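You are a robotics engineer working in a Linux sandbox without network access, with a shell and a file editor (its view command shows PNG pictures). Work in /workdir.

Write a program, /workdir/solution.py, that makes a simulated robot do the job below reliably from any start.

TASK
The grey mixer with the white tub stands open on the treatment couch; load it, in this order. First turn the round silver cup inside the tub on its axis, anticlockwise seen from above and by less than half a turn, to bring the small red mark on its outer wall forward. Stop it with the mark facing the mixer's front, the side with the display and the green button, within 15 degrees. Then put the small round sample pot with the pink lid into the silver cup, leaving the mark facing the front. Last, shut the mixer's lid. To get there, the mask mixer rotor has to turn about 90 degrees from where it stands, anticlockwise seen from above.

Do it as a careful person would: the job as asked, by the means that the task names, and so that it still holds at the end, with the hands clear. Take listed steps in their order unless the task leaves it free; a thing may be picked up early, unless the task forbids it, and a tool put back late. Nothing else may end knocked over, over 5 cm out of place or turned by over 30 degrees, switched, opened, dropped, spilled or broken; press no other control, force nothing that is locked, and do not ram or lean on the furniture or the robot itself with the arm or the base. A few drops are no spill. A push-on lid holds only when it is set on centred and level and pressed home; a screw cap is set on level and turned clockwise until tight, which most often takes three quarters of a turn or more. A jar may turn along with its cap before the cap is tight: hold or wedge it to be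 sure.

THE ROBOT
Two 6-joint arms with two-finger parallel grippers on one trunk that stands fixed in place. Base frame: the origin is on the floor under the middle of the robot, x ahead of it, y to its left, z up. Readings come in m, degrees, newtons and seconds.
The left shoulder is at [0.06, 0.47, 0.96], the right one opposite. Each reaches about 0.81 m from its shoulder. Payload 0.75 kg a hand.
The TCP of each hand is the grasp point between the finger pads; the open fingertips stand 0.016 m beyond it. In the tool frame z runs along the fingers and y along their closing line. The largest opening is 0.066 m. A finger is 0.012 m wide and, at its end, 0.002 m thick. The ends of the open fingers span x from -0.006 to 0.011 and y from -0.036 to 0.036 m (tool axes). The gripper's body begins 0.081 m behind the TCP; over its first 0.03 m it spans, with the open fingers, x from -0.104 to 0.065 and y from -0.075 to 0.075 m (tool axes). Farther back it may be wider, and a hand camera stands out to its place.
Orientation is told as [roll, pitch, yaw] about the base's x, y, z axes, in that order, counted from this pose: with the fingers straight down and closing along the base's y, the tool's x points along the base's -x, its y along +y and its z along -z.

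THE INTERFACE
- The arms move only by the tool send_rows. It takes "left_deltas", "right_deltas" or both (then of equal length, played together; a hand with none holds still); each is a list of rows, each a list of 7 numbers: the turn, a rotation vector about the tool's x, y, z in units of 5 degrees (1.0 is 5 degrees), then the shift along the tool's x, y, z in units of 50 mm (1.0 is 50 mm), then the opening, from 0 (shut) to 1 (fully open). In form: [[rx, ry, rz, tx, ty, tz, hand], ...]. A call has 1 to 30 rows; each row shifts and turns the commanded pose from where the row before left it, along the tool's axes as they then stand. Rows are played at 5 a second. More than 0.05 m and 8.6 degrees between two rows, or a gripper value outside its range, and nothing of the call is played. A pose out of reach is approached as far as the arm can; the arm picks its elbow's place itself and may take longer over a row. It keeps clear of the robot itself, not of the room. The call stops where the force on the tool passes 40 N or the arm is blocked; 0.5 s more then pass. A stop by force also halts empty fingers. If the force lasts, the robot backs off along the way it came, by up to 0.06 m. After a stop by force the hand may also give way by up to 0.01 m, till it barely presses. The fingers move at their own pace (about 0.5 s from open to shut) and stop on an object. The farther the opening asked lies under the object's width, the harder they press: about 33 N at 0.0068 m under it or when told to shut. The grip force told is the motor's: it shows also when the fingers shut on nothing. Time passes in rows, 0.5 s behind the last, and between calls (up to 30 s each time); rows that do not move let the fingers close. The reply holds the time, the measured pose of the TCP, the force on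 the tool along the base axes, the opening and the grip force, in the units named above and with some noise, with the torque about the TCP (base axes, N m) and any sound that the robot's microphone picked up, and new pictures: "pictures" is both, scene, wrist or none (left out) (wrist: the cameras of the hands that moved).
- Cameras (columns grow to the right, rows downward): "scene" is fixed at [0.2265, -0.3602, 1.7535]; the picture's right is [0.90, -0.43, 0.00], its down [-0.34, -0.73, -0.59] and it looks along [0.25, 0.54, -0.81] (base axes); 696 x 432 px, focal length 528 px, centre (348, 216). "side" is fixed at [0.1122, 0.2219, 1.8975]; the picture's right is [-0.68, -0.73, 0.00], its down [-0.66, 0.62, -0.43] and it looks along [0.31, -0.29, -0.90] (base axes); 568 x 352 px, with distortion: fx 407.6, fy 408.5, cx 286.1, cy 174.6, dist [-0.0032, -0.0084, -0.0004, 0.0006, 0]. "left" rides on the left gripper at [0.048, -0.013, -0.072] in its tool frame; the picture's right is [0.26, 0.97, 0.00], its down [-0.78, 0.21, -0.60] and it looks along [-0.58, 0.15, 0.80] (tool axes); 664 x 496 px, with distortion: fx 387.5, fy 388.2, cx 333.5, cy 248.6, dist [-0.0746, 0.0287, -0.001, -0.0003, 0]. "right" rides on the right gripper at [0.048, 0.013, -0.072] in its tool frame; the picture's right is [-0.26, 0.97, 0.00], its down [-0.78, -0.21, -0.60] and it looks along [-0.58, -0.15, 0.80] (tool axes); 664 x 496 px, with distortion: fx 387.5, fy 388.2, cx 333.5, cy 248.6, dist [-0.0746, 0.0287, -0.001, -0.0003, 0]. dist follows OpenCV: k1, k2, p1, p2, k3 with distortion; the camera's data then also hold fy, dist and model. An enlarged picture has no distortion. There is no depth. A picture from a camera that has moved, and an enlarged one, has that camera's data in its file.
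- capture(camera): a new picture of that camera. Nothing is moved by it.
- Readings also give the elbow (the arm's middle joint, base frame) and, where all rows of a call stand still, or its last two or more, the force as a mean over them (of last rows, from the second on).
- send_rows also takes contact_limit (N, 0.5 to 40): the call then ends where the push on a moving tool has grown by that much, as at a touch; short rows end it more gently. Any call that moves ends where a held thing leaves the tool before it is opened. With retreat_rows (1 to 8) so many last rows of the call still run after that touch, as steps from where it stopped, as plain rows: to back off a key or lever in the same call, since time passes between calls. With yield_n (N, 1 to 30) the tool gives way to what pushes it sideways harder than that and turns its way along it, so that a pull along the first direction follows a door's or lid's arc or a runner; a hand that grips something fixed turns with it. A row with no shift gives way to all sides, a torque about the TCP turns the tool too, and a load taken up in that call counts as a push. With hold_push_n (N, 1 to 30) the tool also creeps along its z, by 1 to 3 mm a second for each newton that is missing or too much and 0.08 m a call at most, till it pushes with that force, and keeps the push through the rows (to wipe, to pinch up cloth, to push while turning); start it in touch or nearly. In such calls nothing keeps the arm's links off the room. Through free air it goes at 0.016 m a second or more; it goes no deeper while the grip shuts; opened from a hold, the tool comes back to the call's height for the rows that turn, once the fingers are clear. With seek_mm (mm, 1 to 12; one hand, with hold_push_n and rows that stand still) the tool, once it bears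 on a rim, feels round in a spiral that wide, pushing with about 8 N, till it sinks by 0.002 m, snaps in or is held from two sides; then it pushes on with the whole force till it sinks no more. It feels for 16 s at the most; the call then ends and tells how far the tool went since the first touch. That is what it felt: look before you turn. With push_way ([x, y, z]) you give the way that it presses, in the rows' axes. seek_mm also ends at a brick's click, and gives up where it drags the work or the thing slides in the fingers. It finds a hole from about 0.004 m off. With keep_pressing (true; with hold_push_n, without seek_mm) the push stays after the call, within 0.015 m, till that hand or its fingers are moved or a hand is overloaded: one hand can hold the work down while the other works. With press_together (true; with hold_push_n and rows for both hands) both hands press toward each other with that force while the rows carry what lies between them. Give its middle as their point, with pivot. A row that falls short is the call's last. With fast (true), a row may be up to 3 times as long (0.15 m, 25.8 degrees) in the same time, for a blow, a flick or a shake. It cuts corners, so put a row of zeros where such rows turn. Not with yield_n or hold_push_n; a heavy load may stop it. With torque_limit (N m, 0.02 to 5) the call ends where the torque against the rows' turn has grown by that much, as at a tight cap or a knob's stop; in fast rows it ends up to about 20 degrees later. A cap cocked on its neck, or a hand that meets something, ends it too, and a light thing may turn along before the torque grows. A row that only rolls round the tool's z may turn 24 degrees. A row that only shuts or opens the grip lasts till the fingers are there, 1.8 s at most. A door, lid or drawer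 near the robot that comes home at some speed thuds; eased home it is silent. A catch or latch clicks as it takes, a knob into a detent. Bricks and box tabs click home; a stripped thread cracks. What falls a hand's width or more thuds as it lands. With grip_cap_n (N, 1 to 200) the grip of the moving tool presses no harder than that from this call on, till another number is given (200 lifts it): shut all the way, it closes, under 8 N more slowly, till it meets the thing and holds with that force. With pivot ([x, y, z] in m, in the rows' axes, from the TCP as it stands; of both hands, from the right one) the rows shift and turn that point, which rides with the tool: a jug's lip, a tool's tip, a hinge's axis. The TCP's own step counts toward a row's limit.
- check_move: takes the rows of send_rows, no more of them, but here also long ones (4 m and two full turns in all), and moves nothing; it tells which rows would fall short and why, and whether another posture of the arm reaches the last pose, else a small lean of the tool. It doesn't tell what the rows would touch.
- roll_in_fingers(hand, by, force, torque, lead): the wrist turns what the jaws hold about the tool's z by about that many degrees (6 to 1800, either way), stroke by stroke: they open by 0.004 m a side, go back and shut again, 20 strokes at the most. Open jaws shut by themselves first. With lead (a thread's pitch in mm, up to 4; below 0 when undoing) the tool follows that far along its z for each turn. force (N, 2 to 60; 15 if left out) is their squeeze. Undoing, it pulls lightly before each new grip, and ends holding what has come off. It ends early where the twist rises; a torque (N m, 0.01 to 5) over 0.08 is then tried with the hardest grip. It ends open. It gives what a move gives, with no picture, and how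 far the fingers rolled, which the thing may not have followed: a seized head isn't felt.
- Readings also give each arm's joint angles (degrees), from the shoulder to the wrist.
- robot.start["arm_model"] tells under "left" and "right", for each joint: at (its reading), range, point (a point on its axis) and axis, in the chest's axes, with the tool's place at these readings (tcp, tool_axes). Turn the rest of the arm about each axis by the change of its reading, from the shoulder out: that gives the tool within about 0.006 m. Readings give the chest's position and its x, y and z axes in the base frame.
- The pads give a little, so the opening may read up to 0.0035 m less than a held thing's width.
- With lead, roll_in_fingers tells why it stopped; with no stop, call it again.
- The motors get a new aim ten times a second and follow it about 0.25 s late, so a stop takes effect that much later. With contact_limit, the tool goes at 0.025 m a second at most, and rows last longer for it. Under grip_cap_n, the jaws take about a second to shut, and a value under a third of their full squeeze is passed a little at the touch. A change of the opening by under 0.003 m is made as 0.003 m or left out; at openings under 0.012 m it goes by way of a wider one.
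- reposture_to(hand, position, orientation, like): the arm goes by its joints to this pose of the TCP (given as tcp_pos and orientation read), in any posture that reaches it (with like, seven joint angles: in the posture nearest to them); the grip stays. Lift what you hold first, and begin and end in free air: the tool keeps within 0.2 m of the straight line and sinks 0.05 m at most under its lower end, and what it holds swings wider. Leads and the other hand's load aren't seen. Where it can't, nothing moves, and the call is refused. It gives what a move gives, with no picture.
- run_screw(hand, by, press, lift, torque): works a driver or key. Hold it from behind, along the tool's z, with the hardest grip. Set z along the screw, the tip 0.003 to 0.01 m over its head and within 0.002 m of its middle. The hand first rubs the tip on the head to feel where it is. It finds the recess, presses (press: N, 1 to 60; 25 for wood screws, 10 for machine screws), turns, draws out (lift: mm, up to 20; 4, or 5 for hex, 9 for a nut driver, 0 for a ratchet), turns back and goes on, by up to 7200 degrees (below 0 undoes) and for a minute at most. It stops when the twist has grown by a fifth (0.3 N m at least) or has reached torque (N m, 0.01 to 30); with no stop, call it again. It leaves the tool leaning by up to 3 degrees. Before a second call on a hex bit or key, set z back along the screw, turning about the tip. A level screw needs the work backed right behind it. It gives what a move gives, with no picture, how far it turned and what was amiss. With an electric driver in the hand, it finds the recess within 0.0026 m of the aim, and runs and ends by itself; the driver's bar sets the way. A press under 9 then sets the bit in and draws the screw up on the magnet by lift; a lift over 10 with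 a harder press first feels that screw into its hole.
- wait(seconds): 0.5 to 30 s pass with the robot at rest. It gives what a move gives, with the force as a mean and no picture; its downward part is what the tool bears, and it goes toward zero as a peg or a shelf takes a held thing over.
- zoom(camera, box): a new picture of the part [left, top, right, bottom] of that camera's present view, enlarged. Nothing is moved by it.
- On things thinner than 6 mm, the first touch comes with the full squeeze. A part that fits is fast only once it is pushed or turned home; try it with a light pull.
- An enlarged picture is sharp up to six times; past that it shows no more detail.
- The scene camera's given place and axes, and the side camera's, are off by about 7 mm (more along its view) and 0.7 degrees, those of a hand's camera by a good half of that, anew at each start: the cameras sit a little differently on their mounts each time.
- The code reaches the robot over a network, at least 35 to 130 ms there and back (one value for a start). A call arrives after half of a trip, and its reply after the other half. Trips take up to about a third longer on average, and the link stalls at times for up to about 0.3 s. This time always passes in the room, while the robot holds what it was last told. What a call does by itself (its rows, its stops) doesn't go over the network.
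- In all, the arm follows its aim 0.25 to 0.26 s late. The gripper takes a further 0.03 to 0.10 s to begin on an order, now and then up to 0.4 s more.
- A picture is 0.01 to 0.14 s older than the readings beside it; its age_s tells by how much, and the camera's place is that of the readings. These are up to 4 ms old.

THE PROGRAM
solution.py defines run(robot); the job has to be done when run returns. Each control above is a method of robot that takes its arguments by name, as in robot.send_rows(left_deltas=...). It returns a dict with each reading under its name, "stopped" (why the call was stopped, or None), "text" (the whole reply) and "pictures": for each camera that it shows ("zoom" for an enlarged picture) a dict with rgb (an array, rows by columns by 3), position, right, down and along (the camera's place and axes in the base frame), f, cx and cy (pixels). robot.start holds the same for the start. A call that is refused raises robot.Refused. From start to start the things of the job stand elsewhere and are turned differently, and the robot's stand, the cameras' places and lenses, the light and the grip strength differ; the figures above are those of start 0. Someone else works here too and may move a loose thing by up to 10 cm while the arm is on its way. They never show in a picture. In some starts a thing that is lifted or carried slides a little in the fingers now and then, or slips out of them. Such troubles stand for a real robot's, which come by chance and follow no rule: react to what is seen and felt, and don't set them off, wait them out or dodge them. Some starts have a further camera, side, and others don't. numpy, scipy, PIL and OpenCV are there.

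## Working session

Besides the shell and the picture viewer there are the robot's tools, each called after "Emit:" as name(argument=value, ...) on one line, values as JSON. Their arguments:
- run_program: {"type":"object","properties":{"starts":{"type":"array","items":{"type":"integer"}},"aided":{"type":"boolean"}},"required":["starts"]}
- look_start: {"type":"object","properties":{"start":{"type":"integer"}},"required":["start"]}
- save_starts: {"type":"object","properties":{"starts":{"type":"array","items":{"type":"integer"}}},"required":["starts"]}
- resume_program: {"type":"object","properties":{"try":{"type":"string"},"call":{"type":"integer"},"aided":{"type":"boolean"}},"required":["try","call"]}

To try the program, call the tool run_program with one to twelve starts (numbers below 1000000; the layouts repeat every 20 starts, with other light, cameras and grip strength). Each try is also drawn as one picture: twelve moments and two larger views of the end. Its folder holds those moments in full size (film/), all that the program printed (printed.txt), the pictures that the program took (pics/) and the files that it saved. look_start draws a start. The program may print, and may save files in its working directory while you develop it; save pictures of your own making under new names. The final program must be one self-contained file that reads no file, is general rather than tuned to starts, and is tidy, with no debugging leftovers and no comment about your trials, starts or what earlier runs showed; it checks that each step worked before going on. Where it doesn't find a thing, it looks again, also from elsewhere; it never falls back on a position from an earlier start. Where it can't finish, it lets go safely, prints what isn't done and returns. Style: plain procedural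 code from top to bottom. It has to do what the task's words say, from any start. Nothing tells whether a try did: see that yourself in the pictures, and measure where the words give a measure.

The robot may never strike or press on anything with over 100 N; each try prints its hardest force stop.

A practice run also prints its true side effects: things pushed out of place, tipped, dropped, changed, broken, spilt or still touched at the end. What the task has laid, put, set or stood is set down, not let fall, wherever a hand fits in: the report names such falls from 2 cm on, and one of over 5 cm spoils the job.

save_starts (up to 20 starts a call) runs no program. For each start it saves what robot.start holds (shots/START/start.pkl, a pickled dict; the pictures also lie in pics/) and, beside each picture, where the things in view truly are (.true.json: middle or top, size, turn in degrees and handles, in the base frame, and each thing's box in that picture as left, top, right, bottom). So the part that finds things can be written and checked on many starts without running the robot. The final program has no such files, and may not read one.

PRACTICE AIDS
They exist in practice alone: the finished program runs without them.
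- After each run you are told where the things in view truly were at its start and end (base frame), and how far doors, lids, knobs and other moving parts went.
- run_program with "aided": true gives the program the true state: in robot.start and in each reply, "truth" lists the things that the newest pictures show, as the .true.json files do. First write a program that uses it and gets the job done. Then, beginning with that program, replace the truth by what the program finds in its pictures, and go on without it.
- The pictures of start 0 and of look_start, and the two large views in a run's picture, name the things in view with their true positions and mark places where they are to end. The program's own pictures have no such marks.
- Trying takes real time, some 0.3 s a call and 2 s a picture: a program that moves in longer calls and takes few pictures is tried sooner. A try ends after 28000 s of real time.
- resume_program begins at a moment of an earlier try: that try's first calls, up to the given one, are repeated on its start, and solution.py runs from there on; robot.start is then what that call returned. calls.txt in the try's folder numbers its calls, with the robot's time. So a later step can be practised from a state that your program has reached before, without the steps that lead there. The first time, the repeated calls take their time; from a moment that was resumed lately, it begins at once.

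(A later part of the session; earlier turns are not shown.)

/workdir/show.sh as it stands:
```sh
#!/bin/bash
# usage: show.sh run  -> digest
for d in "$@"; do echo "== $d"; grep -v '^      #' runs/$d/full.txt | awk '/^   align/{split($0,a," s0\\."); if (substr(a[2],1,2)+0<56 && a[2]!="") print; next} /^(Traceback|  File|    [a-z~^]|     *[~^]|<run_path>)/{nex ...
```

```bash
cd /workdir && ls && wc -l src/* && cat build.sh && ./show.sh 014_start1005 014_start1001 | head -150
```

```text
ba.py
base.py
build.sh
crop.py
dev.py
e1.py
e2.py
e3.py
e4.py
ed.py
fing.py
fit0.py
mont.py
pics
rl.py
runs
shots
show.py
show.sh
solution.py
src
src_v007
stand.py
start0
summ.py
t2.py
t3.py
t4.py
t5.py
t6.py
t_5.py
t_5b.py
t_5c.py
t_al.py
t_crops.py
t_fm.py
t_fm2.py
t_fr.py
t_lag.py
t_lag2.py
t_lag3.py
t_lid.py
t_lid2.py
t_near.py
t_pot.py
t_pot2.py
t_pot3.py
t_pot4.py
t_pot5.py
t_pot6.py
t_tw.py
t_uv.py
tplan.py
tsee.py
v
  263 src/a_geo.py
  266 src/b_see.py
  188 src/c_plan.py
  432 src/d_act.py
   98 src/z_dev.py
 1247 total
#!/bin/bash
cd /workdir
cat src/a_geo.py src/b_see.py src/c_plan.py src/d_act.py > solution.py
[ "$1" = final ] || cat src/z_dev.py >> solution.py
python -c "import ast;ast.parse(open('solution.py').read())" && wc -l solution.py
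== 014_start1005
MIXER [ 0.483 -0.049] yaw -0.2 [0.49, -0.05, 0.8] ['0.98', '0.99']
MARK #5 91.5 true 90.0
SWING right 5.7 4 22.1 lean 12@ 184 hd 158 cl  8 b 39 r-107 z0.843
MARK #48 181.0 true 182.60000000000002
POT #55 [0.4729, 0.0847, 0.7372] [0.475, 0.09, 0.749] 0 ['44/0.91p', '27/0.56', '23/0.48', '13/0.57']
CARRY left 18.0 lean 30@  70 hd  70 cl 36 b 55 r -84 z0.760 -> lean 30@ 110 hd 110 cl  4 b 26 r-151 z0.837 None
POT #58 [0.4714, 0.0878, 0.7406] [0.475, 0.09, 0.749] 0 ['43/0.89p']
POT #63 None [0.526, 0.073, 0.749] 0 ['6/0.13']
POT #65 [0.5275, 0.0691, 0.7338] [0.526, 0.073, 0.749] 0 ['44/0.91p', '21/0.43', '11/0.76', '13/0.56']
CARRY left 18.0 lean 30@ 100 hd 100 cl 24 b 53 r-113 z0.756 -> lean 30@ 110 hd 110 cl  4 b 26 r-151 z0.837 None
POT #68 [0.5228, 0.0692, 0.7398] [0.526, 0.073, 0.749] 0 ['39/0.82p']
POT #73 [0.5233, 0.0698, 0.7423] [0.526, 0.073, 0.749] 0 ['37/0.76p']
Setback (put the sample pot into the cup): the left hand was stopped: stopped in row 2 (left hand): the force on the tool passed its limit at 40 N (the readings are from 
POT #102 [0.5287, 0.0688, 0.737] [0.527, 0.07, 0.749] 0 ['42/0.88p', '29/0.60', '18/0.61', '19/0.40']
CARRY left 17.6 lean 30@ 100 hd 100 cl 21 b 52 r-113 z0.760 -> lean 30@ 110 hd 110 cl  4 b 27 r-151 z0.837 None
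POT #106 [0.5251, 0.0688, 0.7398] [0.527, 0.07, 0.749] 0 ['37/0.77p']
POT #109 [0.5256, 0.0694, 0.7427] [0.527, 0.07, 0.749] 0 ['38/0.78p']
POT #131 [0.491, -0.0601, 0.7993] [0.489, -0.061, 0.812] 0 ['44/0.91p']
MARK #133 182.5 true 182.60000000000002
LID
Done.
END t=289 calls=146 cpu=48
#85 t163.3 l n2 [0.49, -0.0528, 0.8541] F [-16.9, 19.5, -2.9] g 0.0297 13.0 q [47, 60, 0, 34, 11, 59, 153] R 272.6 L 85.0 P [0.492, -0.06, 0.844] stopped in row 2 (left hand): the force on the tool passed its limit at 40 N (the readings are from after th
#142 t272.3 r n7 [0.4525, -0.1094, 0.9142] F [-3.9, -2.7, 0.9] g 0.0 24.7 q [36, 30, 0, 76, 17, 62, 32] R 272.6 L -0.0 P [0.489, -0.061, 0.812] stopped in row 3 (right hand): the force on the tool changed by as much as was asked; the commanded pose now l
== 014_start1001
MIXER [0.456 0.038] yaw 44.6 [0.453, 0.028, 0.8] ['0.94', '0.78']
MARK #6 90.0 true 90.0
SWING left 7.1 4 22.5 lean 12@ 109 hd 248 cl  4 b 48 r  13 z0.844
MARK #59 175.0 true 175.2
POT #61 [0.3796, 0.1249, 0.7341] [0.375, 0.126, 0.749] 0 ['42/0.88p', '42/0.88p', '23/0.47', '23/0.47']
CARRY left 9.5 lean 25@  60 hd  60 cl  9 b100 r-102 z0.757 -> lean 20@ 120 hd 120 cl  8 b 55 r 135 z0.832 None
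POT #65 [0.3772, 0.1308, 0.7391] [0.375, 0.126, 0.749] 0 ['37/0.78p']
POT #69 None [0.366, 0.18, 0.749] 0 ['9/0.19']
POT #71 [0.3682, 0.1832, 0.7351] [0.366, 0.18, 0.749] 0 ['38/0.80p', '34/0.72p', '21/0.43', '19/0.46']
CARRY left 4.2 lean 10@  20 hd  20 cl 27 b 96 r -90 z0.758 -> lean 10@ 120 hd 120 cl  9 b 43 r 143 z0.825 None
POT #75 [0.3667, 0.1817, 0.7398] [0.366, 0.18, 0.749] 0 ['38/0.78p']
POT #77 [0.3667, 0.1828, 0.7376] [0.366, 0.18, 0.749] 0 ['39/0.81p']
POT #103 [0.4581, 0.0219, 0.7991] [0.46, 0.027, 0.812] 0 ['46/0.96p']
MARK #105 188.5 true 188.8
LID
Done.
END t=219 calls=118 cpu=41
#114 t202.2 l n6 [0.3769, 0.0303, 0.921] F [-2.4, 1.9, -2.6] g 0.0 25.7 q [55, 25, 0, 83, -4, 49, 39] R 278.8 L -0.0 P [0.46, 0.027, 0.812] stopped in row 6 (left hand): the force on the tool changed by as much as was asked; the commanded pose now lies o
```

```bash
cd /workdir && cat src/a_geo.py src/b_see.py
```

```text
"""Load the mask mixer: turn its cup, put the sample pot in, shut the lid.

Lengths are in metres, angles in degrees, and poses are 4 x 4 matrices. The mixer's frame has
its origin on the floor under the cup's axis, x towards the hinge, y to the left and z up.
"""
from itertools import pairwise, product
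from types import SimpleNamespace

import cv2
import numpy as np
from numpy.linalg import inv, norm
from scipy.spatial.transform import Rotation

HANDS = ("left", "right")

# The arms. Joints: swing, lift, elbow bend, forearm roll, wrist pitch, wrist roll.
UPPER_ARM, FOREARM, WRIST_TO_TCP = 0.3058, 0.2998, 0.1997
JOINTS_LOW = np.array([-110, -55, 16, -100, 18, -170])
JOINTS_HIGH = np.array([110, 78, 158, 100, 121, 170])
JOINTS_AT_REST = np.array([0, -5, 70, 0, 115, 0])
FRICTION_LAG = np.array([0.17, 0.45, 0.36, 0.15, 0.23, 0.2])
LAG_PER_REACH = np.array([0, 1.35, 0, 0, 0, 0])
SAG_PER_REACH = np.array([0, 3.5, 0, 0, 0, 0])
FINGERS_DOWN = np.diag([-1.0, 1.0, -1.0])
FLANGE_TO_TOOL = np.array([[0.0, 0, 1], [0, 1, 0], [-1, 0, 0]])
FULL_GAP = 0.066
FINGERTIP = np.array([0.003, 0, 0.016])
STAND_FRONT, STAND_TOP = 0.172, 0.835

# The mixer and the pot.
COUCH_Z = 0.74
TUB_Z, TUB_OUTER, TUB_INNER = 0.89, (0.080, 0.031), (0.0695, 0.020)
CUP_Z, CUP_FLOOR_Z, CUP_OUTER, CUP_INNER = 0.840, 0.802, 0.0415, 0.037
MARK_Z, MARK_RADIUS = 0.832, 0.0435
CONSOLE_Z, CONSOLE_HALF = 0.81, 0.074
HINGE = np.array([0.083, 0, 0.895])
LID_LENGTH, LID_UNDER, LID_OVER = 0.163, -0.003, 0.007
POT_RADIUS, POT_HEIGHT, POT_SEAM = 0.015, 0.019, 0.0116

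# How the job is done.
FAINT_EDGE = 0.02
MARK_FRONT, ASKED_TURN, MARK_TOLERANCE = 180, 90, 5
SLIM_GAP, PICK_GAP = 0.04, 0.056
TIP_ABOVE_FOOT = 0.007
GRIP_FORCE, LID_PRESS, BEARING_FORCE = 15, 15, 11
LEANS = np.arange(-30, 51, 5)
HEADINGS = np.arange(0, 360, 10)


class Setback(Exception):
    """A look, a plan or a move did not work out."""


# ---------------------------------------------------------------- geometry

def unit(v):
    return v / norm(v, axis=-1, keepdims=True)


def wrap(angle):
    return (angle + 180) % 360 - 180


def around(reach, step):
    return np.arange(-round(reach / step), round(reach / step) + 1) * step


def grid(*ranges):
    return np.array(list(product(*ranges)), float)


def turn(axis, angles):
    """Rotation matrices about a coordinate axis, one for each angle."""
    vectors = np.radians(np.asarray(angles, float))[..., None] * np.eye(3)["xyz".index(axis)]
    matrices = Rotation.from_rotvec(vectors.reshape(-1, 3)).as_matrix()
    return matrices.reshape(vectors.shape[:-1] + (3, 3))


def turn_vector(rotation):
    return Rotation.from_matrix(rotation).as_rotvec(degrees=True)


def turn_matrix(vector):
    return Rotation.from_rotvec(vector, degrees=True).as_matrix()


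def pose(rotation, position):
    position = np.asarray(position, float)
    result = np.zeros(np.broadcast_shapes(rotation.shape[:-2], position.shape[:-1]) + (4, 4))
    result[..., :3, :3], result[..., :3, 3], result[..., 3, 3] = rotation, position, 1
    return result


def shift(x=0.0, y=0.0, z=0.0):
    return pose(np.eye(3), [x, y, z])


def apply(frame, points):
    points = np.asarray(points, float)
    if points.ndim == 1:
        return frame[..., :3, :3] @ points + frame[..., :3, 3]
    return points @ frame[..., :3, :3].swapaxes(-1, -2) + frame[..., None, :3, 3]


def placed(rotation, tool_point, position):
    """Tool poses that bring a point of the tool to a position."""
    return pose(rotation, position - rotation @ tool_point)


def leaning(lean, towards, heading):
    """The fingers point down, the wrist leans towards one azimuth, the tool's -x heads to another."""
    return turn("z", towards) @ turn("y", lean) @ turn("z", heading - towards) @ FINGERS_DOWN


def line(start, end, step=0.03, turn_step=7.0):
    """Evenly spaced poses that follow start, up to and including end."""
    move, vector = end[:3, 3] - start[:3, 3], turn_vector(start[:3, :3].T @ end[:3, :3])
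    count = int(max(1, np.ceil(norm(move) / step), np.ceil(norm(vector) / turn_step)))
    parts = np.arange(1, count + 1)[:, None] / count
    return list(pose(start[:3, :3] @ turn_matrix(parts * vector), start[:3, 3] + parts * move))


def lid_frame(angle):
    """The lid's frame in the mixer's: at the hinge, the lid lying along -x with its handle up."""
    return pose(turn("y", angle), HINGE)


# ---------------------------------------------------------------- reach and clearance

def as_true(arm, readings):
    return pose(arm.twist @ readings[..., :3, :3], readings[..., :3, 3] + arm.offset)


def as_read(arm, poses):
    return pose(arm.twist.T @ poses[..., :3, :3], poses[..., :3, 3] - arm.offset)


def where(arm):
    """The tool's pose: the last reading, corrected by what the hand's camera has shown."""
    return as_true(arm, arm.read)


def joints_for(arm, poses):
    poses = as_read(arm, poses)
    x, y, z = np.moveaxis(apply(poses, [0, 0, -WRIST_TO_TCP]) - arm.shoulder, -1, 0)
    cosine = (x * x + y * y + z * z - UPPER_ARM ** 2 - FOREARM ** 2) / (2 * UPPER_ARM * FOREARM)
    bend = np.arccos(np.clip(cosine, -1, 0.98))
    lift = np.arctan2(np.hypot(x, y), z) - np.arctan2(FOREARM * np.sin(bend),
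                                                      UPPER_ARM + FOREARM * np.cos(bend))
    swing = np.arctan2(y, x)
    forearm = turn("z", np.degrees(swing)) @ turn("y", np.degrees(lift + bend) - 90)
    wrist = forearm.swapaxes(-1, -2) @ poses[..., :3, :3] @ FLANGE_TO_TOOL.T
    return np.degrees(np.stack([swing, lift, bend,
                                np.arctan2(wrist[..., 1, 0], -wrist[..., 2, 0]),
                                np.arccos(np.clip(wrist[..., 0, 0], -1, 1)),
                                np.arctan2(wrist[..., 0, 1], wrist[..., 0, 2])], -1))


def links_for(arm, joints):
    """The elbow's place, the wrist's place and the tool's pose."""
    swing, lift, bend, roll, pitch, twist = np.moveaxis(joints, -1, 0)
    elbow = arm.shoulder + UPPER_ARM * (turn("z", swing) @ turn("y", lift))[..., 2]
    forearm = turn("z", swing) @ turn("y", lift + bend - 90)
    wrist = elbow + FOREARM * forearm[..., 0]
    tool = forearm @ turn("x", roll) @ turn("y", pitch) @ turn("x", twist) @ FLANGE_TO_TOOL
    return elbow, wrist, as_true(arm, pose(tool, wrist + WRIST_TO_TCP * tool[..., 2]))


def within_limits(joints):
    return ((joints >= JOINTS_LOW) & (joints <= JOINTS_HIGH)).all(-1)


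def finger_points(gap):
    """Points along the four long edges of each finger, in the tool frame."""
    z = np.linspace(0.016, -0.072, 15)
    knots = [-0.072, -0.056, -0.031, 0.016]
    x_edges = (np.interp(z, knots, [-0.020, -0.028, -0.018, -0.002]),
               np.interp(z, knots, [0.020, 0.028, 0.020, 0.009]))
    y_edges = (np.zeros(len(z)), np.interp(z, knots, [0.0255, 0.0255, 0.022, 0.003]))
    return np.array([np.concatenate([np.c_[x, side * (gap / 2 + y), z]
                                     for x in x_edges for y in y_edges]) for side in (-1, 1)])


def box_edges(low, high):
    """Points along the edges of a box."""
    points = grid(*[np.linspace(a, b, int((b - a) / 0.012) + 2) for a, b in zip(low, high)])
    return points[(np.isclose(points, low) | np.isclose(points, high)).sum(1) >= 2]


GRIPPER_BODY = np.concatenate([
    box_edges((-0.020, -0.076, -0.100), (0.020, 0.076, -0.078)),    # finger rail
    box_edges((0.044, -0.026, -0.094), (0.066, 0.026, -0.071)),     # hand camera
    box_edges((-0.107, -0.023, -0.145), (-0.020, 0.023, -0.106)),   # housing opposite the camera
    box_edges((-0.036, -0.026, -0.170), (0.026, 0.026, -0.110))])   # motor


def beyond(a, b):
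    """Signed distance from a corner, given the signed distances from its two faces."""
    return np.hypot(np.maximum(a, 0), np.maximum(b, 0)) + np.minimum(np.maximum(a, b), 0)


def square_distance(x, y, half, radius):
    return beyond(abs(x) - half + radius, abs(y) - half + radius) - radius


def box_distance(points, low, high):
    outside = np.maximum(np.array(low) - points, points - np.array(high))
    return beyond(beyond(outside[..., 0], outside[..., 1]), outside[..., 2])


def mixer_distance(points, lid):
    """Distance of points in the mixer's frame from its tub, console and lid."""
    x, y, z = np.moveaxis(points, -1, 0)
    outer = square_distance(x, y, *TUB_OUTER)
    x_lid, y_lid, z_lid = np.moveaxis(apply(inv(lid_frame(lid)), points), -1, 0)
    return np.minimum.reduce([
        beyond(np.maximum(outer, -square_distance(x, y, *TUB_INNER)), z - TUB_Z),
        beyond(outer, z - 0.785),
        box_distance(points, (-0.114, -CONSOLE_HALF, 0), (-0.07, CONSOLE_HALF, CONSOLE_Z)),
        beyond(square_distance(x_lid + LID_LENGTH - 0.079, y_lid, 0.079, 0.03),
               np.maximum(LID_UNDER - z_lid, z_lid - LID_OVER))])


def clearance(job, hand, poses, gap, lid=None):
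    """How far the gripper and forearm stay from the mixer and the stand, at each tool pose.

    With a gap of None the fingers are left out.
    """
    arm, lid = job.arms[hand], job.lid if lid is None else lid
    shell = GRIPPER_BODY if gap is None else np.concatenate([GRIPPER_BODY, *finger_points(gap)])
    elbow, wrist, _ = links_for(arm, joints_for(arm, poses))
    links = wrist[:, None] + np.linspace(0, 1, 10)[:, None] * (elbow - wrist)[:, None]
    points = np.concatenate([apply(poses, shell), links], 1)
    local = apply(inv(job.mixer), points)
    distance = np.minimum.reduce([
        mixer_distance(local, lid),
        box_distance(apply(inv(lid_frame(lid)), local), (-0.145, -0.044, 0), (-0.132, 0.044, 0.041)),
        box_distance(local, (-0.136, -CONSOLE_HALF, 0), (-0.11, CONSOLE_HALF, 0.795)),   # keys
        box_distance(local, (0.07, -0.075, 0), (0.16, -0.01, 0.79)),                     # plug
        beyond(points[..., 0] - STAND_FRONT, points[..., 2] - STAND_TOP),
        beyond(norm(points[..., :2] - arm.shoulder[:2], axis=-1) - 0.07, points[..., 2] - 1.0)])
    distance[:, len(shell):] -= 0.04
    return distance.min(1)


def path_costs(job, hand, paths, gap, least=0.004, ample=0.02):
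    """A cost for each row of tool poses: infinite if out of reach or too near to anything."""
    joints = joints_for(job.arms[hand], paths)
    usable = within_limits(joints).all(1) & (abs(np.diff(joints, axis=1)) < 90).all((1, 2))
    costs = np.full(len(paths), np.inf)
    if usable.any():
        room = clearance(job, hand, paths[usable].reshape(-1, 4, 4), gap)
        room = room.reshape(-1, paths.shape[1]).min(1)
        stretch = np.maximum(0, 48 - joints[usable][..., 2].min(1)) / 11
        tightness = np.maximum(0, ample - room) / (ample - least)
        costs[usable] = np.where(room >= least, 4 * tightness ** 2 + stretch ** 2, np.inf)
    return costs


def backed_off(poses, distance):
    """Tool poses taken back from their work: straight up at first, then along the fingers."""
    rise = min(distance, 0.03)
    return shift(z=rise) @ poses @ shift(z=rise - distance)


# ---------------------------------------------------------------- outlines of things
# An outline is a list of short pieces, each given by two points, as seen from a given eye.

def pieces(points):
    return np.stack([points, points + 0.001 * unit(np.gradient(points, axis=0))], 1)


def straight(start, end, count):
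    return pieces(np.linspace(start, end, 2 * count + 1)[1::2])


def ring(z, half, radius, count):
    """A level square with round corners, anticlockwise. It is a circle if half equals radius."""
    angles = np.radians(np.repeat([0, 90, 180, 270], 16) + np.tile(np.linspace(0, 90, 16), 4))
    corners = np.repeat([[1, 1], [-1, 1], [-1, -1], [1, -1]], 16, 0) * (half - radius)
    path = corners + radius * np.c_[np.cos(angles), np.sin(angles)]
    path = np.r_[path, path[:1]]
    way = np.r_[0, np.cumsum(norm(np.diff(path, axis=0), axis=1))]
    stops = (np.arange(count)[:, None] + 0.5) * way[-1] / count + [0, 0.001]
    return np.stack([np.interp(stops, way, path[:, 0]), np.interp(stops, way, path[:, 1]),
                     np.full(stops.shape, z)], -1)


def facing(edges, eye):
    """Which pieces of a ring turn their outer side to the eye."""
    outward = np.cross(edges[:, 1] - edges[:, 0], [0, 0, 1])
    return (outward * (eye - edges[:, 0])).sum(1) > 0


def near_side(edges, eye):
    return edges[facing(edges, eye)]


def far_side(edges, eye):
    return edges[~facing(edges, eye)]


def sight_crossing(points, eye, z):
    """Where the lines of sight to some points pass a given height."""
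    return points + (eye - points) * ((z - points[:, 2]) / (eye[2] - points[:, 2]))[:, None]


def seen_in_tub(points, eye):
    x, y, _ = sight_crossing(points, eye, TUB_Z).T
    return (square_distance(x, y, *TUB_INNER) < -0.002) | (eye[2] < TUB_Z)


def mixer_outline(eye, lid):
    outer, inner = ring(TUB_Z - 0.0012, *TUB_OUTER, 64), ring(TUB_Z, *TUB_INNER, 56)
    cup = np.r_[ring(CUP_Z, CUP_OUTER, CUP_OUTER, 40), ring(CUP_Z, CUP_INNER, CUP_INNER, 40)]
    foot = near_side(ring(0.747, *TUB_OUTER, 40), eye)
    parts = [far_side(outer, eye), foot[foot[:, 0, 0] > -0.06]]
    if lid > 20:
        parts += [near_side(inner, eye), cup[seen_in_tub(cup[:, 0], eye)]]
    if eye[0] < -0.1 or abs(eye[1]) > 0.3:
        for side in (-CONSOLE_HALF, CONSOLE_HALF):
            if eye[0] < -0.1 or side * eye[1] > 0:
                parts += [straight([-0.085, side, CONSOLE_Z], [-0.113, side, CONSOLE_Z], 3),
                          straight([-0.113, side, CONSOLE_Z], [-0.134, side, 0.758], 4)]
    if eye[0] < -0.1:
        corners = np.array([[-0.1273, 0, 0.7747], [-0.1273, 0.0634, 0.7747],
                            [-0.1172, 0.0634, 0.7997], [-0.1172, 0, 0.7997]])
        parts += [straight(corners[k - 1], corners[k], 3 + 3 * (k % 2)) for k in range(4)]
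        parts.append(straight([-0.134, -0.07, 0.758], [-0.134, 0.07, 0.758], 10))
    body = np.concatenate(parts)

    middle = lid_frame(lid) @ shift(x=0.079 - LID_LENGTH)
    eye, points = apply(inv(middle), eye), apply(inv(middle), body[:, 0])
    x, y, _ = sight_crossing(points, eye, 0).T
    hidden = (points[:, 2] * eye[2] < 0) & (square_distance(x, y, 0.079, 0.03) < 0.004)
    near, far = (LID_OVER, LID_UNDER) if eye[2] < 0 else (LID_UNDER, LID_OVER)
    rim = np.r_[near_side(ring(near, 0.079, 0.03, 56), eye), far_side(ring(far, 0.079, 0.03, 56), eye)]
    return np.r_[body[~hidden], apply(middle, rim)]


def pot_outline(eye):
    """The silhouette of the pink lid, with the pot standing at the origin."""
    top, seam = (ring(z, POT_RADIUS, POT_RADIUS, 48) for z in (POT_HEIGHT, POT_SEAM))
    return np.r_[far_side(top, eye), near_side(seam, eye)]


def finger_outline(gap):
    """The ends of both fingers, in the tool frame."""
    outer, inner = np.array([0.0084, 0.0028, 0.016]), np.array([-0.0013, 0.0002, 0.016])
    up_outer, up_inner = np.array([0.203, 0.426, -1]), np.array([-0.356, 0.096, -1])
    finger = np.r_[straight(inner + [0.001, 0, 0], inner + [0.0087, 0, 0], 6),
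                   straight(outer + 0.001 * up_outer, outer + 0.022 * up_outer, 12),
                   straight(inner + 0.002 * up_inner, inner + 0.030 * up_inner, 12)] + [0, gap / 2, 0]
    return np.r_[finger, finger * [1, -1, 1]]


# ---------------------------------------------------------------- finding outlines in pictures

def blur(image, sigma):
    return cv2.GaussianBlur(image, (0, 0), sigma)


def camera_pose(picture):
    axes = np.c_[picture["right"], picture["down"], picture["along"]]
    return pose(Rotation.from_matrix(axes).as_matrix(), picture["position"])


def view_of(picture, camera, hues=False):
    """A picture without distortion, with the strength of its edges in twelve directions.

    With hues, light and shade are taken out and only the colours are left.
    """
    rgb, f, centre = picture["rgb"], picture["f"], np.array([picture["cx"], picture["cy"]])
    if "dist" in picture:
        lens, ideal = (np.array([[f, 0, centre[0]], [0, fy, centre[1]], [0, 0, 1]])
                       for fy in (picture["fy"], f))
        rgb = cv2.undistort(rgb, lens, np.array(picture["dist"]), None, ideal)
    tone = blur(np.sqrt(rgb.astype(np.float32) / 255), 0.8)
    if hues:
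        tone = 2.5 * blur(tone / (tone.mean(2, keepdims=True) + 0.05), 1.2)
    slope = (cv2.Sobel(tone, cv2.CV_32F, 1, 0) + 1j * cv2.Sobel(tone, cv2.CV_32F, 0, 1)) / 4
    tensor = (slope ** 2).sum(2)
    tensor = blur(tensor.real.copy(), 1.2) + 1j * blur(tensor.imag.copy(), 1.2)
    strengths = [np.sqrt(np.maximum(0, (tensor * np.exp(-1j * np.pi * k / 6)).real)) for k in range(12)]
    maps = np.array([blur(cv2.dilate(each / (each + FAINT_EDGE), np.ones((3, 3))), 1.5)
                     for each in strengths], np.float32)
    free = np.pad(np.ones(np.array(rgb.shape[:2]) - 8, np.uint8), 4)
    return SimpleNamespace(tone=tone, maps=maps - maps.mean(0), free=free, f=f, centre=centre,
                           camera=camera)


def project(view, points):
    """The pixels of points given in the camera's frame. Points behind it fall far outside."""
    return view.centre + view.f * points[..., :2] / np.maximum(points[..., 2:], 1e-6)


def pixels_of(view, points):
    return project(view, apply(inv(view.camera), points))


def cells_of(view, pixels):
    height, width = view.free.shape
    cells = np.clip(pixels + 0.5, 0, [width - 1, height - 1]).astype(int)
    return cells[..., 1], cells[..., 0]


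def tones_at(view, pixels):
    x, y = np.moveaxis(np.clip(pixels, -9, 9999).astype(np.float32), -1, 0)
    return cv2.remap(view.tone, x.copy(), y.copy(), cv2.INTER_LINEAR, borderMode=cv2.BORDER_REPLICATE)


def cover(view, points):
    """Leave out the part of a view that a thing, given by points on it, stands in front of."""
    points = apply(inv(view.camera), points)
    hull = cv2.convexHull(project(view, points[points[:, 2] > 0.01]).astype(np.int32))
    cv2.fillConvexPoly(view.free, hull, 0)
    cv2.polylines(view.free, [hull], True, 0, 10)


def traced(view, edges, poses):
    """The pixels of an outline at each of its poses, and the direction across it there."""
    starts, ends = (project(view, apply(inv(view.camera) @ poses, edges[:, k])) for k in (0, 1))
    return starts, (ends - starts)[..., ::-1] * [-1, 1]


def edge_offsets(view, pixels, across, reach):
    """How far across each piece the picture's nearest edge lies, and how clear that edge is."""
    steps = np.arange(-reach - 1, reach + 2)
    probes = pixels[:, None] + across[:, None] * steps[:, None]
    along = across[:, None, ::-1] * [-2, 2]
    tones = sum(tones_at(view, probes + k * along) for k in (-1, 0, 1)) / 3
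    slopes = norm(tones[:, 2:] - tones[:, :-2], axis=2)
    before, here, after = slopes[:, :-2], slopes[:, 1:-1], slopes[:, 2:]
    peaks = (here >= before) & (here > after)
    merit = peaks * np.minimum(here, 4 * FAINT_EDGE) * np.exp(-(steps[2:-2] / reach) ** 2 * 1.4)
    best = np.arange(len(pixels)), merit.argmax(1)
    fine = (before - after)[best] / np.minimum(before - 2 * here + after, -1e-9)[best] / 2
    clearness = peaks[best] * np.minimum(here[best] / (2 * FAINT_EDGE), 1)
    return steps[2:-2][best[1]] + np.clip(fine, -0.5, 0.5), clearness


def locate(view, outline, guess, trials, sway, starts=1):
    """Fit an outline to a view, starting from the best few of some trial changes to a guessed pose.

    A trial is a turn about z and a shift. Sway tells how far off the guess may be: in tilt, in
    turn, sideways and in height. The fit holds the pose, the number of pieces that lie on an edge,
    and their share of the pieces in sight.
    """
    edges = outline(apply(inv(guess), view.camera[:3, 3]))
    pivot = edges.mean((0, 1))
    sway = np.array(sway)[[0, 0, 1, 2, 2, 3]]

    def poses(changes):
        return guess @ placed(turn_matrix(changes[..., :3]), pivot, pivot + changes[..., 3:])

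    def refined(change):
        for reach in (9, 7, 5, 4, 3, 3, 3):
            pixels, across = traced(view, edges, poses(change + 1e-4 * np.eye(7, 6, -1) * sway))
            across, in_sight = unit(across[0] + 1e-12), view.free[cells_of(view, pixels[0])]
            offsets, clearness = edge_offsets(view, pixels[0], across, reach)
            slopes = ((pixels[1:] - pixels[0]) * across).sum(2) / 1e-4
            step = np.zeros(6)
            for _ in range(8):
                misses = offsets - step @ slopes
                weighted = slopes * in_sight * clearness ** 2 / (1 + (5 * misses / reach) ** 2)
                step = np.linalg.solve(weighted @ slopes.T + np.eye(6),
                                       weighted @ offsets - change / sway)
            change = change + step * sway
        count = (in_sight * clearness * np.exp(-(misses / 1.2) ** 2)).sum()
        return SimpleNamespace(pose=poses(change), count=count, share=count / max(in_sight.sum(), 1))

    trials = np.pad(trials, ((0, 0), (2, 0)))
    scores = []
    for batch in np.array_split(trials, len(trials) // 1000 + 1):
        pixels, across = traced(view, edges[::1 + len(edges) // 130], poses(batch))
        ways = np.rint(np.arctan2(across[..., 1], across[..., 0]) * 12 / np.pi).astype(int) % 12
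        cells = cells_of(view, pixels)
        scores += list((view.maps[(ways, *cells)] * view.free[cells]).sum(1))
    return max(map(refined, trials[np.argsort(scores)[-starts:]]), key=merit)


def merit(fit):
    return fit.count * fit.share


def has_pink_lid(view, fit):
    """Whether a fit lies on an evenly pink disc that stands out from what is round it."""
    spokes = turn("z", np.arange(0, 360, 15))[..., 0]
    rings = spokes * np.array([0.005, 0.011, 0.022])[:, None, None] + [0, 0, POT_HEIGHT]
    pixels = pixels_of(view, apply(fit.pose, rings))
    red, green, _ = np.moveaxis(np.log(tones_at(view, pixels) + 0.01), -1, 0)
    in_sight = view.free[cells_of(view, pixels)] > 0
    lid, beside = (red - green)[:2][in_sight[:2]], (red - green)[2]
    return (len(lid) > 20 and lid.std() < 0.02 and lid.mean() > 0.12
            and np.median(abs(beside - lid.mean())) > 0.04)


def pot_in(view, middle, reach):
    """The best match of the pot within reach of a point on the surface it stands on, or None."""
    fits = []
    for x, y in grid(*[around(reach - 0.04, 0.08)] * 2):
        guess = shift(*(middle + [x, y, 0]))
        if (abs(pixels_of(view, guess[:3, 3]) - view.centre) < 1.3 * view.centre).all():
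            steps = around(0.04, 3 * norm(view.camera[:3, 3] - guess[:3, 3]) / view.f)
            fits.append(locate(view, pot_outline, guess, grid([0], steps, steps, around(0.006, 0.006)),
                               (0.01, 0.01, 0.2, 0.005)))
    fits = [fit for fit in fits if fit.share > 0.53 and fit.count > 18 and has_pink_lid(view, fit)]
    return max(fits, key=merit).pose[:3, 3] if fits else None


def mark_in(view, mixer):
    """The azimuth of the red mark in the mixer's frame, or None."""
    eye, azimuths = apply(inv(mixer), view.camera[:3, 3]), np.arange(360)
    spokes = turn("z", azimuths)[..., 0]
    points = spokes[:, None] * (MARK_RADIUS + around(0.002, 0.0005))[:, None] + [0, 0, MARK_Z]
    pixels = pixels_of(view, apply(mixer, points))
    red, green, blue = np.moveaxis(tones_at(view, pixels) ** 2, -1, 0)
    redness = np.sort((red - np.maximum(green, blue)) / (red + 0.05), 1)[:, -4:].mean(1)
    outermost = points[:, -1]
    in_sight = (seen_in_tub(outermost, eye) & (view.free[cells_of(view, pixels[:, -1])] > 0)
                & (norm(sight_crossing(outermost, eye, CUP_Z)[:, :2], axis=1) > CUP_OUTER + 0.002))
    if in_sight.sum() < 30:
        return None
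    excess = np.where(in_sight, redness - np.median(redness[in_sight]), 0)
    smooth = np.mean([np.roll(excess, k) for k in range(-4, 5)], 0)
    nearby = smooth.argmax() + np.arange(-16, 17)
    if smooth.max() < 0.15 or not in_sight[nearby[6:-6] % 360].all():
        return None
    return nearby[excess[nearby % 360] > smooth.max() / 2].mean() % 360
```

```bash
cd /workdir && cat src/c_plan.py
```

```text
# ---------------------------------------------------------------- planning

def plan_view(job, hand, eye, target):
    """A tool pose whose camera looks at target from as near to eye as the arm can get."""
    arm = job.arms[hand]
    eye, target = apply(job.mixer, eye), apply(job.mixer, target)
    pulls, headings = grid(np.arange(0, 0.31, 0.03), np.arange(0, 360, 15)).T
    eyes = eye + pulls[:, None] * unit((arm.shoulder - eye) * [1, 1, 0])
    along = unit(target - eyes)
    right = unit(np.cross(turn("z", headings)[..., 0], along))
    cameras = pose(np.stack([right, np.cross(along, right), along], -1) @ turn("x", -8), eyes)
    poses = cameras @ inv(arm.mount)
    way = abs(joints_for(arm, poses) - joints_for(arm, where(arm))).sum(1)
    costs = path_costs(job, hand, poses[:, None], FULL_GAP, 0.03, 0.05) + 100 * pulls + way / 200
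    if not np.isfinite(costs.min()):
        raise Setback("no place to look from")
    return poses[costs.argmin()]


def swung(job, tool, angles):
    """A tool pose carried round the cup's axis."""
    return job.mixer @ pose(turn("z", angles), [0, 0, 0]) @ inv(job.mixer) @ tool


def plan_stroke(job, hand, angle):
    """The first pose of a swing with the fingertips just inside the cup, in up to four strokes."""
    leans, towards, headings = np.r_[grid([0], [0], np.arange(0, 360, 10)),
                                     grid([4, 8, 12, 16, 20], np.arange(75, 286, 15),
                                          np.arange(0, 360, 10))].T
    rotations = leaning(leans, towards, headings)
    depths = np.maximum(0.012, 0.007 + 0.032 * abs(rotations[:, 2, 1]))
    middles = job.mixer @ placed(rotations, FINGERTIP, np.outer(CUP_Z - depths, [0, 0, 1]))
    plans = []
    for count in range(int(abs(angle) // 65) + 1, min(4, int(abs(angle) // 25) + 1) + 1):
        stroke = angle / count
        swings = [swung(job, middles, part * stroke) for part in (-0.5, -0.17, 0.17, 0.5)]
        paths = np.stack([backed_off(swings[0], 0.09), *swings, backed_off(swings[-1], 0.09)], 1)
        costs = path_costs(job, hand, paths, 0.06, 0.001, 0.012) + (leans / 12) ** 2 + count / 2
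        plans.append(SimpleNamespace(cost=costs.min(), hand=hand, first=swings[0][costs.argmin()],
                                     stroke=stroke, count=count))
        if costs.min() < count / 2 + 1.5:
            break
    return min(plans, key=lambda plan: plan.cost)


def holds(job, foot):
    """Tool poses, by lean and heading, that hold the pot where it stands on foot."""
    leans, headings = grid(LEANS, HEADINGS).T
    rotations = job.mixer[:3, :3] @ leaning(leans, headings, headings)
    raised = TIP_ABOVE_FOOT + 0.005 * abs(np.sin(np.radians(leans)))
    poses = placed(rotations, FINGERTIP - [0, 0, 0.005], foot + np.outer(raised + 0.005, [0, 0, 1]))
    return poses.reshape(len(LEANS), len(HEADINGS), 4, 4)


def best_by_lean(job, hand, poses, gap, distances):
    """For each lean, the lowest cost of any heading, and that pose."""
    paths = np.stack([backed_off(poses.reshape(-1, 4, 4), each) for each in distances], 1)
    costs = path_costs(job, hand, paths, gap).reshape(poses.shape[:2]) + (LEANS[:, None] / 20) ** 2
    return costs.min(1), poses[np.arange(len(LEANS)), costs.argmin(1)]


def couch_holds(job, hand, foot):
    return best_by_lean(job, hand, holds(job, foot), PICK_GAP, (0, 0.03, 0.06, 0.09))


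def cup_holds(job, hand):
    """Like couch_holds, with the fingers passing through the middle of the cup's mouth.

    An arm at the end of its reach may have to stop a little above the floor.
    """
    options = []
    for hover in (0, 0.003, 0.006, 0.009, 0.012, 0.015, 0.018, 0.024, 0.03):
        poses = holds(job, apply(job.mixer, [0, 0, CUP_FLOOR_Z + hover]))
        tips = apply(poses, FINGERTIP * [0.5, 0, 1])
        inside = np.maximum(CUP_Z - tips[..., 2], 0.018)
        mouth = tips + poses[..., :3, 2] * (inside / poses[..., 2, 2])[..., None]
        poses[..., :2, 3] += job.mixer[:2, 3] - mouth[..., :2]
        costs, poses = best_by_lean(job, hand, poses, SLIM_GAP, (0, 0.03, 0.07, 0.11))
        options.append((np.where(abs(LEANS) <= 35, costs + hover / 0.003 + (hover / 0.015) ** 4, np.inf), poses))
    costs, poses = (np.array(part) for part in zip(*options))
    return costs.min(0), poses[costs.argmin(0), np.arange(len(LEANS))]


def pair_up(hand, take, put):
    """The best way to take the pot and put it down again. A change of lean tilts it a little."""
    tilt = abs(LEANS[:, None] - LEANS)
    costs = np.where(tilt <= 20, take[0][:, None] + put[0] + (tilt / 6) ** 2, np.inf)
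    i, j = np.unravel_index(costs.argmin(), costs.shape)
    raised = shift(z=0.01 * np.sin(np.radians(tilt[i, j])))
    return SimpleNamespace(cost=costs[i, j], hand=hand, take=take[1][i], put=raised @ put[1][j],
                           spot=None)


def plan_carry(job, foot):
    """Carry the pot straight into the cup, or to a spot by the mixer from where that is easy."""
    takes = {hand: couch_holds(job, hand, foot) for hand in HANDS}
    into_cup = {hand: cup_holds(job, hand) for hand in HANDS}
    plans = [pair_up(hand, takes[hand], into_cup[hand]) for hand in HANDS]
    side = np.sign(apply(inv(job.mixer), foot)[1])
    if min(plan.cost for plan in plans) > 6:
        for x, y in grid([-0.08, -0.05], [0.125, 0.14, 0.16, 0.19, 0.21]):
            spot = apply(job.mixer, [x, side * y, COUCH_Z])
            if norm(spot - foot) < 0.03:
                continue
            there = {hand: couch_holds(job, hand, spot) for hand in HANDS}
            onward = min(pair_up(hand, there[hand], into_cup[hand]).cost for hand in HANDS)
            for hand in HANDS:
                plan = pair_up(hand, takes[hand], there[hand])
                plan.cost, plan.spot = 3.5 + onward + plan.cost / 2 - 20 * x, spot
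                plans.append(plan)
    best = min(plans, key=lambda plan: plan.cost)
    if not np.isfinite(best.cost):
        raise Setback("no way to carry the pot from where it lies")
    return best


def plan_push(job, hand):
    """The cost and the tool poses that bring the shut fingers behind the lid and push it home."""
    side = 1 if hand == "left" else -1
    angles = np.r_[job.lid, job.lid, np.linspace(job.lid, 0, 9)]
    part = np.r_[0, 0, np.linspace(0, 1, 9)]
    on_lid = np.c_[np.full(11, -0.122), np.full(11, side * 0.056), LID_OVER + 0.008 * (1 - part)]
    on_lid[:2] += [[0, side * 0.07, 0.025], [0, 0, 0.025]]
    tips = apply(job.mixer, apply(lid_frame(angles), on_lid[:, None])[:, 0])
    first, last, behind, heading = grid([45, 55, 65, 75], [20, 30, 45], [-10, 0, 15, 30],
                                        np.arange(0, 360, 30)).T[..., None]
    towards = side * (90 - behind * (1 - part))
    rotations = leaning(first + (last - first) * part, towards, towards + heading)
    paths = placed(job.mixer[:3, :3] @ rotations, FINGERTIP, tips)
    joints = joints_for(job.arms[hand], paths)
    usable = within_limits(joints).all(1) & (abs(np.diff(joints, axis=1)) < 30).all((1, 2))
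    if not usable.any():
        return np.inf, None
    room = np.min([clearance(job, hand, paths[usable, k], None, angle)
                   for k, angle in enumerate(angles)], 0)
    costs = ((np.maximum(0, 0.035 - room) / 0.01) ** 2
             + (np.maximum(0, 50 - joints[usable][..., 2].min(1)) / 15) ** 2
             + (last[usable, 0] / 30) ** 2 + ((behind[usable, 0] - 15) / 20) ** 2
             + abs(joints[usable][..., [3, 5]]).max(1).sum(1) / 200)
    costs[room < 0.012] = np.inf
    return costs.min(), paths[usable][costs.argmin()]


def plan_route(job, hand, goal):
    """Tool poses that lead to a goal well clear of everything, rising and drawing in if need be."""
    arm = job.arms[hand]
    ends = np.array([where(arm), goal])
    end_room = clearance(job, hand, ends, arm.gap)

    def leg(first, last):
        return np.linspace(first, last, int(abs(last - first).max() // 2) + 2)

    def risk(joints):
        poses = links_for(arm, joints[::2])[2]
        from_ends = norm(poses[:, None, :3, 3] - ends[:, :3, 3], axis=2)
        wanted = np.minimum(0.03, (end_room - 0.003 + 0.15 * from_ends).min(1))
        lowest = np.minimum(0.85, (ends[:, 2, 3] - 0.004 + 0.3 * from_ends).min(1))
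        room = clearance(job, hand, poses, arm.gap)
        if (room < min(0.004, end_room.min() - 0.003)).any() or (poses[:, 2, 3] < lowest).any():
            return np.inf
        return 40 * max(0, (wanted - room).max())

    def exits(end):
        found = []
        ways = [[0, 0, 1], -end[:3, 2], job.mixer[:3, :3] @ unit(np.array([-0.5, 0, 1]))]
        for move in [np.zeros(3), *(np.multiply(way, rise) for rise in (0.04, 0.09, 0.16) for way in ways)]:
            climb = joints_for(arm, np.array([end, *line(end, shift(*move) @ end, 0.01)]))
            if within_limits(climb[2:]).all():
                for drawn_in in (0, 0.25, 0.5, 0.75, 1):
                    top = climb[-1] + drawn_in * (JOINTS_AT_REST - climb[-1]) * [0, 1, 1, 1, 1, 0]
                    joints = np.r_[climb, leg(climb[-1], top)]
                    found.append((norm(move) + 0.4 * drawn_in + risk(joints), joints))
        return found

    direct = leg(*joints_for(arm, ends))
    best_cost, best = risk(direct), direct
    pairs = product(*map(exits, ends)) if best_cost > 0.04 else []
    for out, back in sorted(pairs, key=lambda pair: pair[0][0] + pair[1][0]):
        if out[0] + back[0] >= best_cost:
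            break
        across = leg(out[1][-1], back[1][-1])
        cost = out[0] + back[0] + risk(across)
        if cost < best_cost:
            best_cost, best = cost, np.r_[out[1], across, back[1][::-1]]
    if not np.isfinite(best_cost):
        raise Setback(f"no clear way for the {hand} hand")
    return links_for(arm, best)[2]
```

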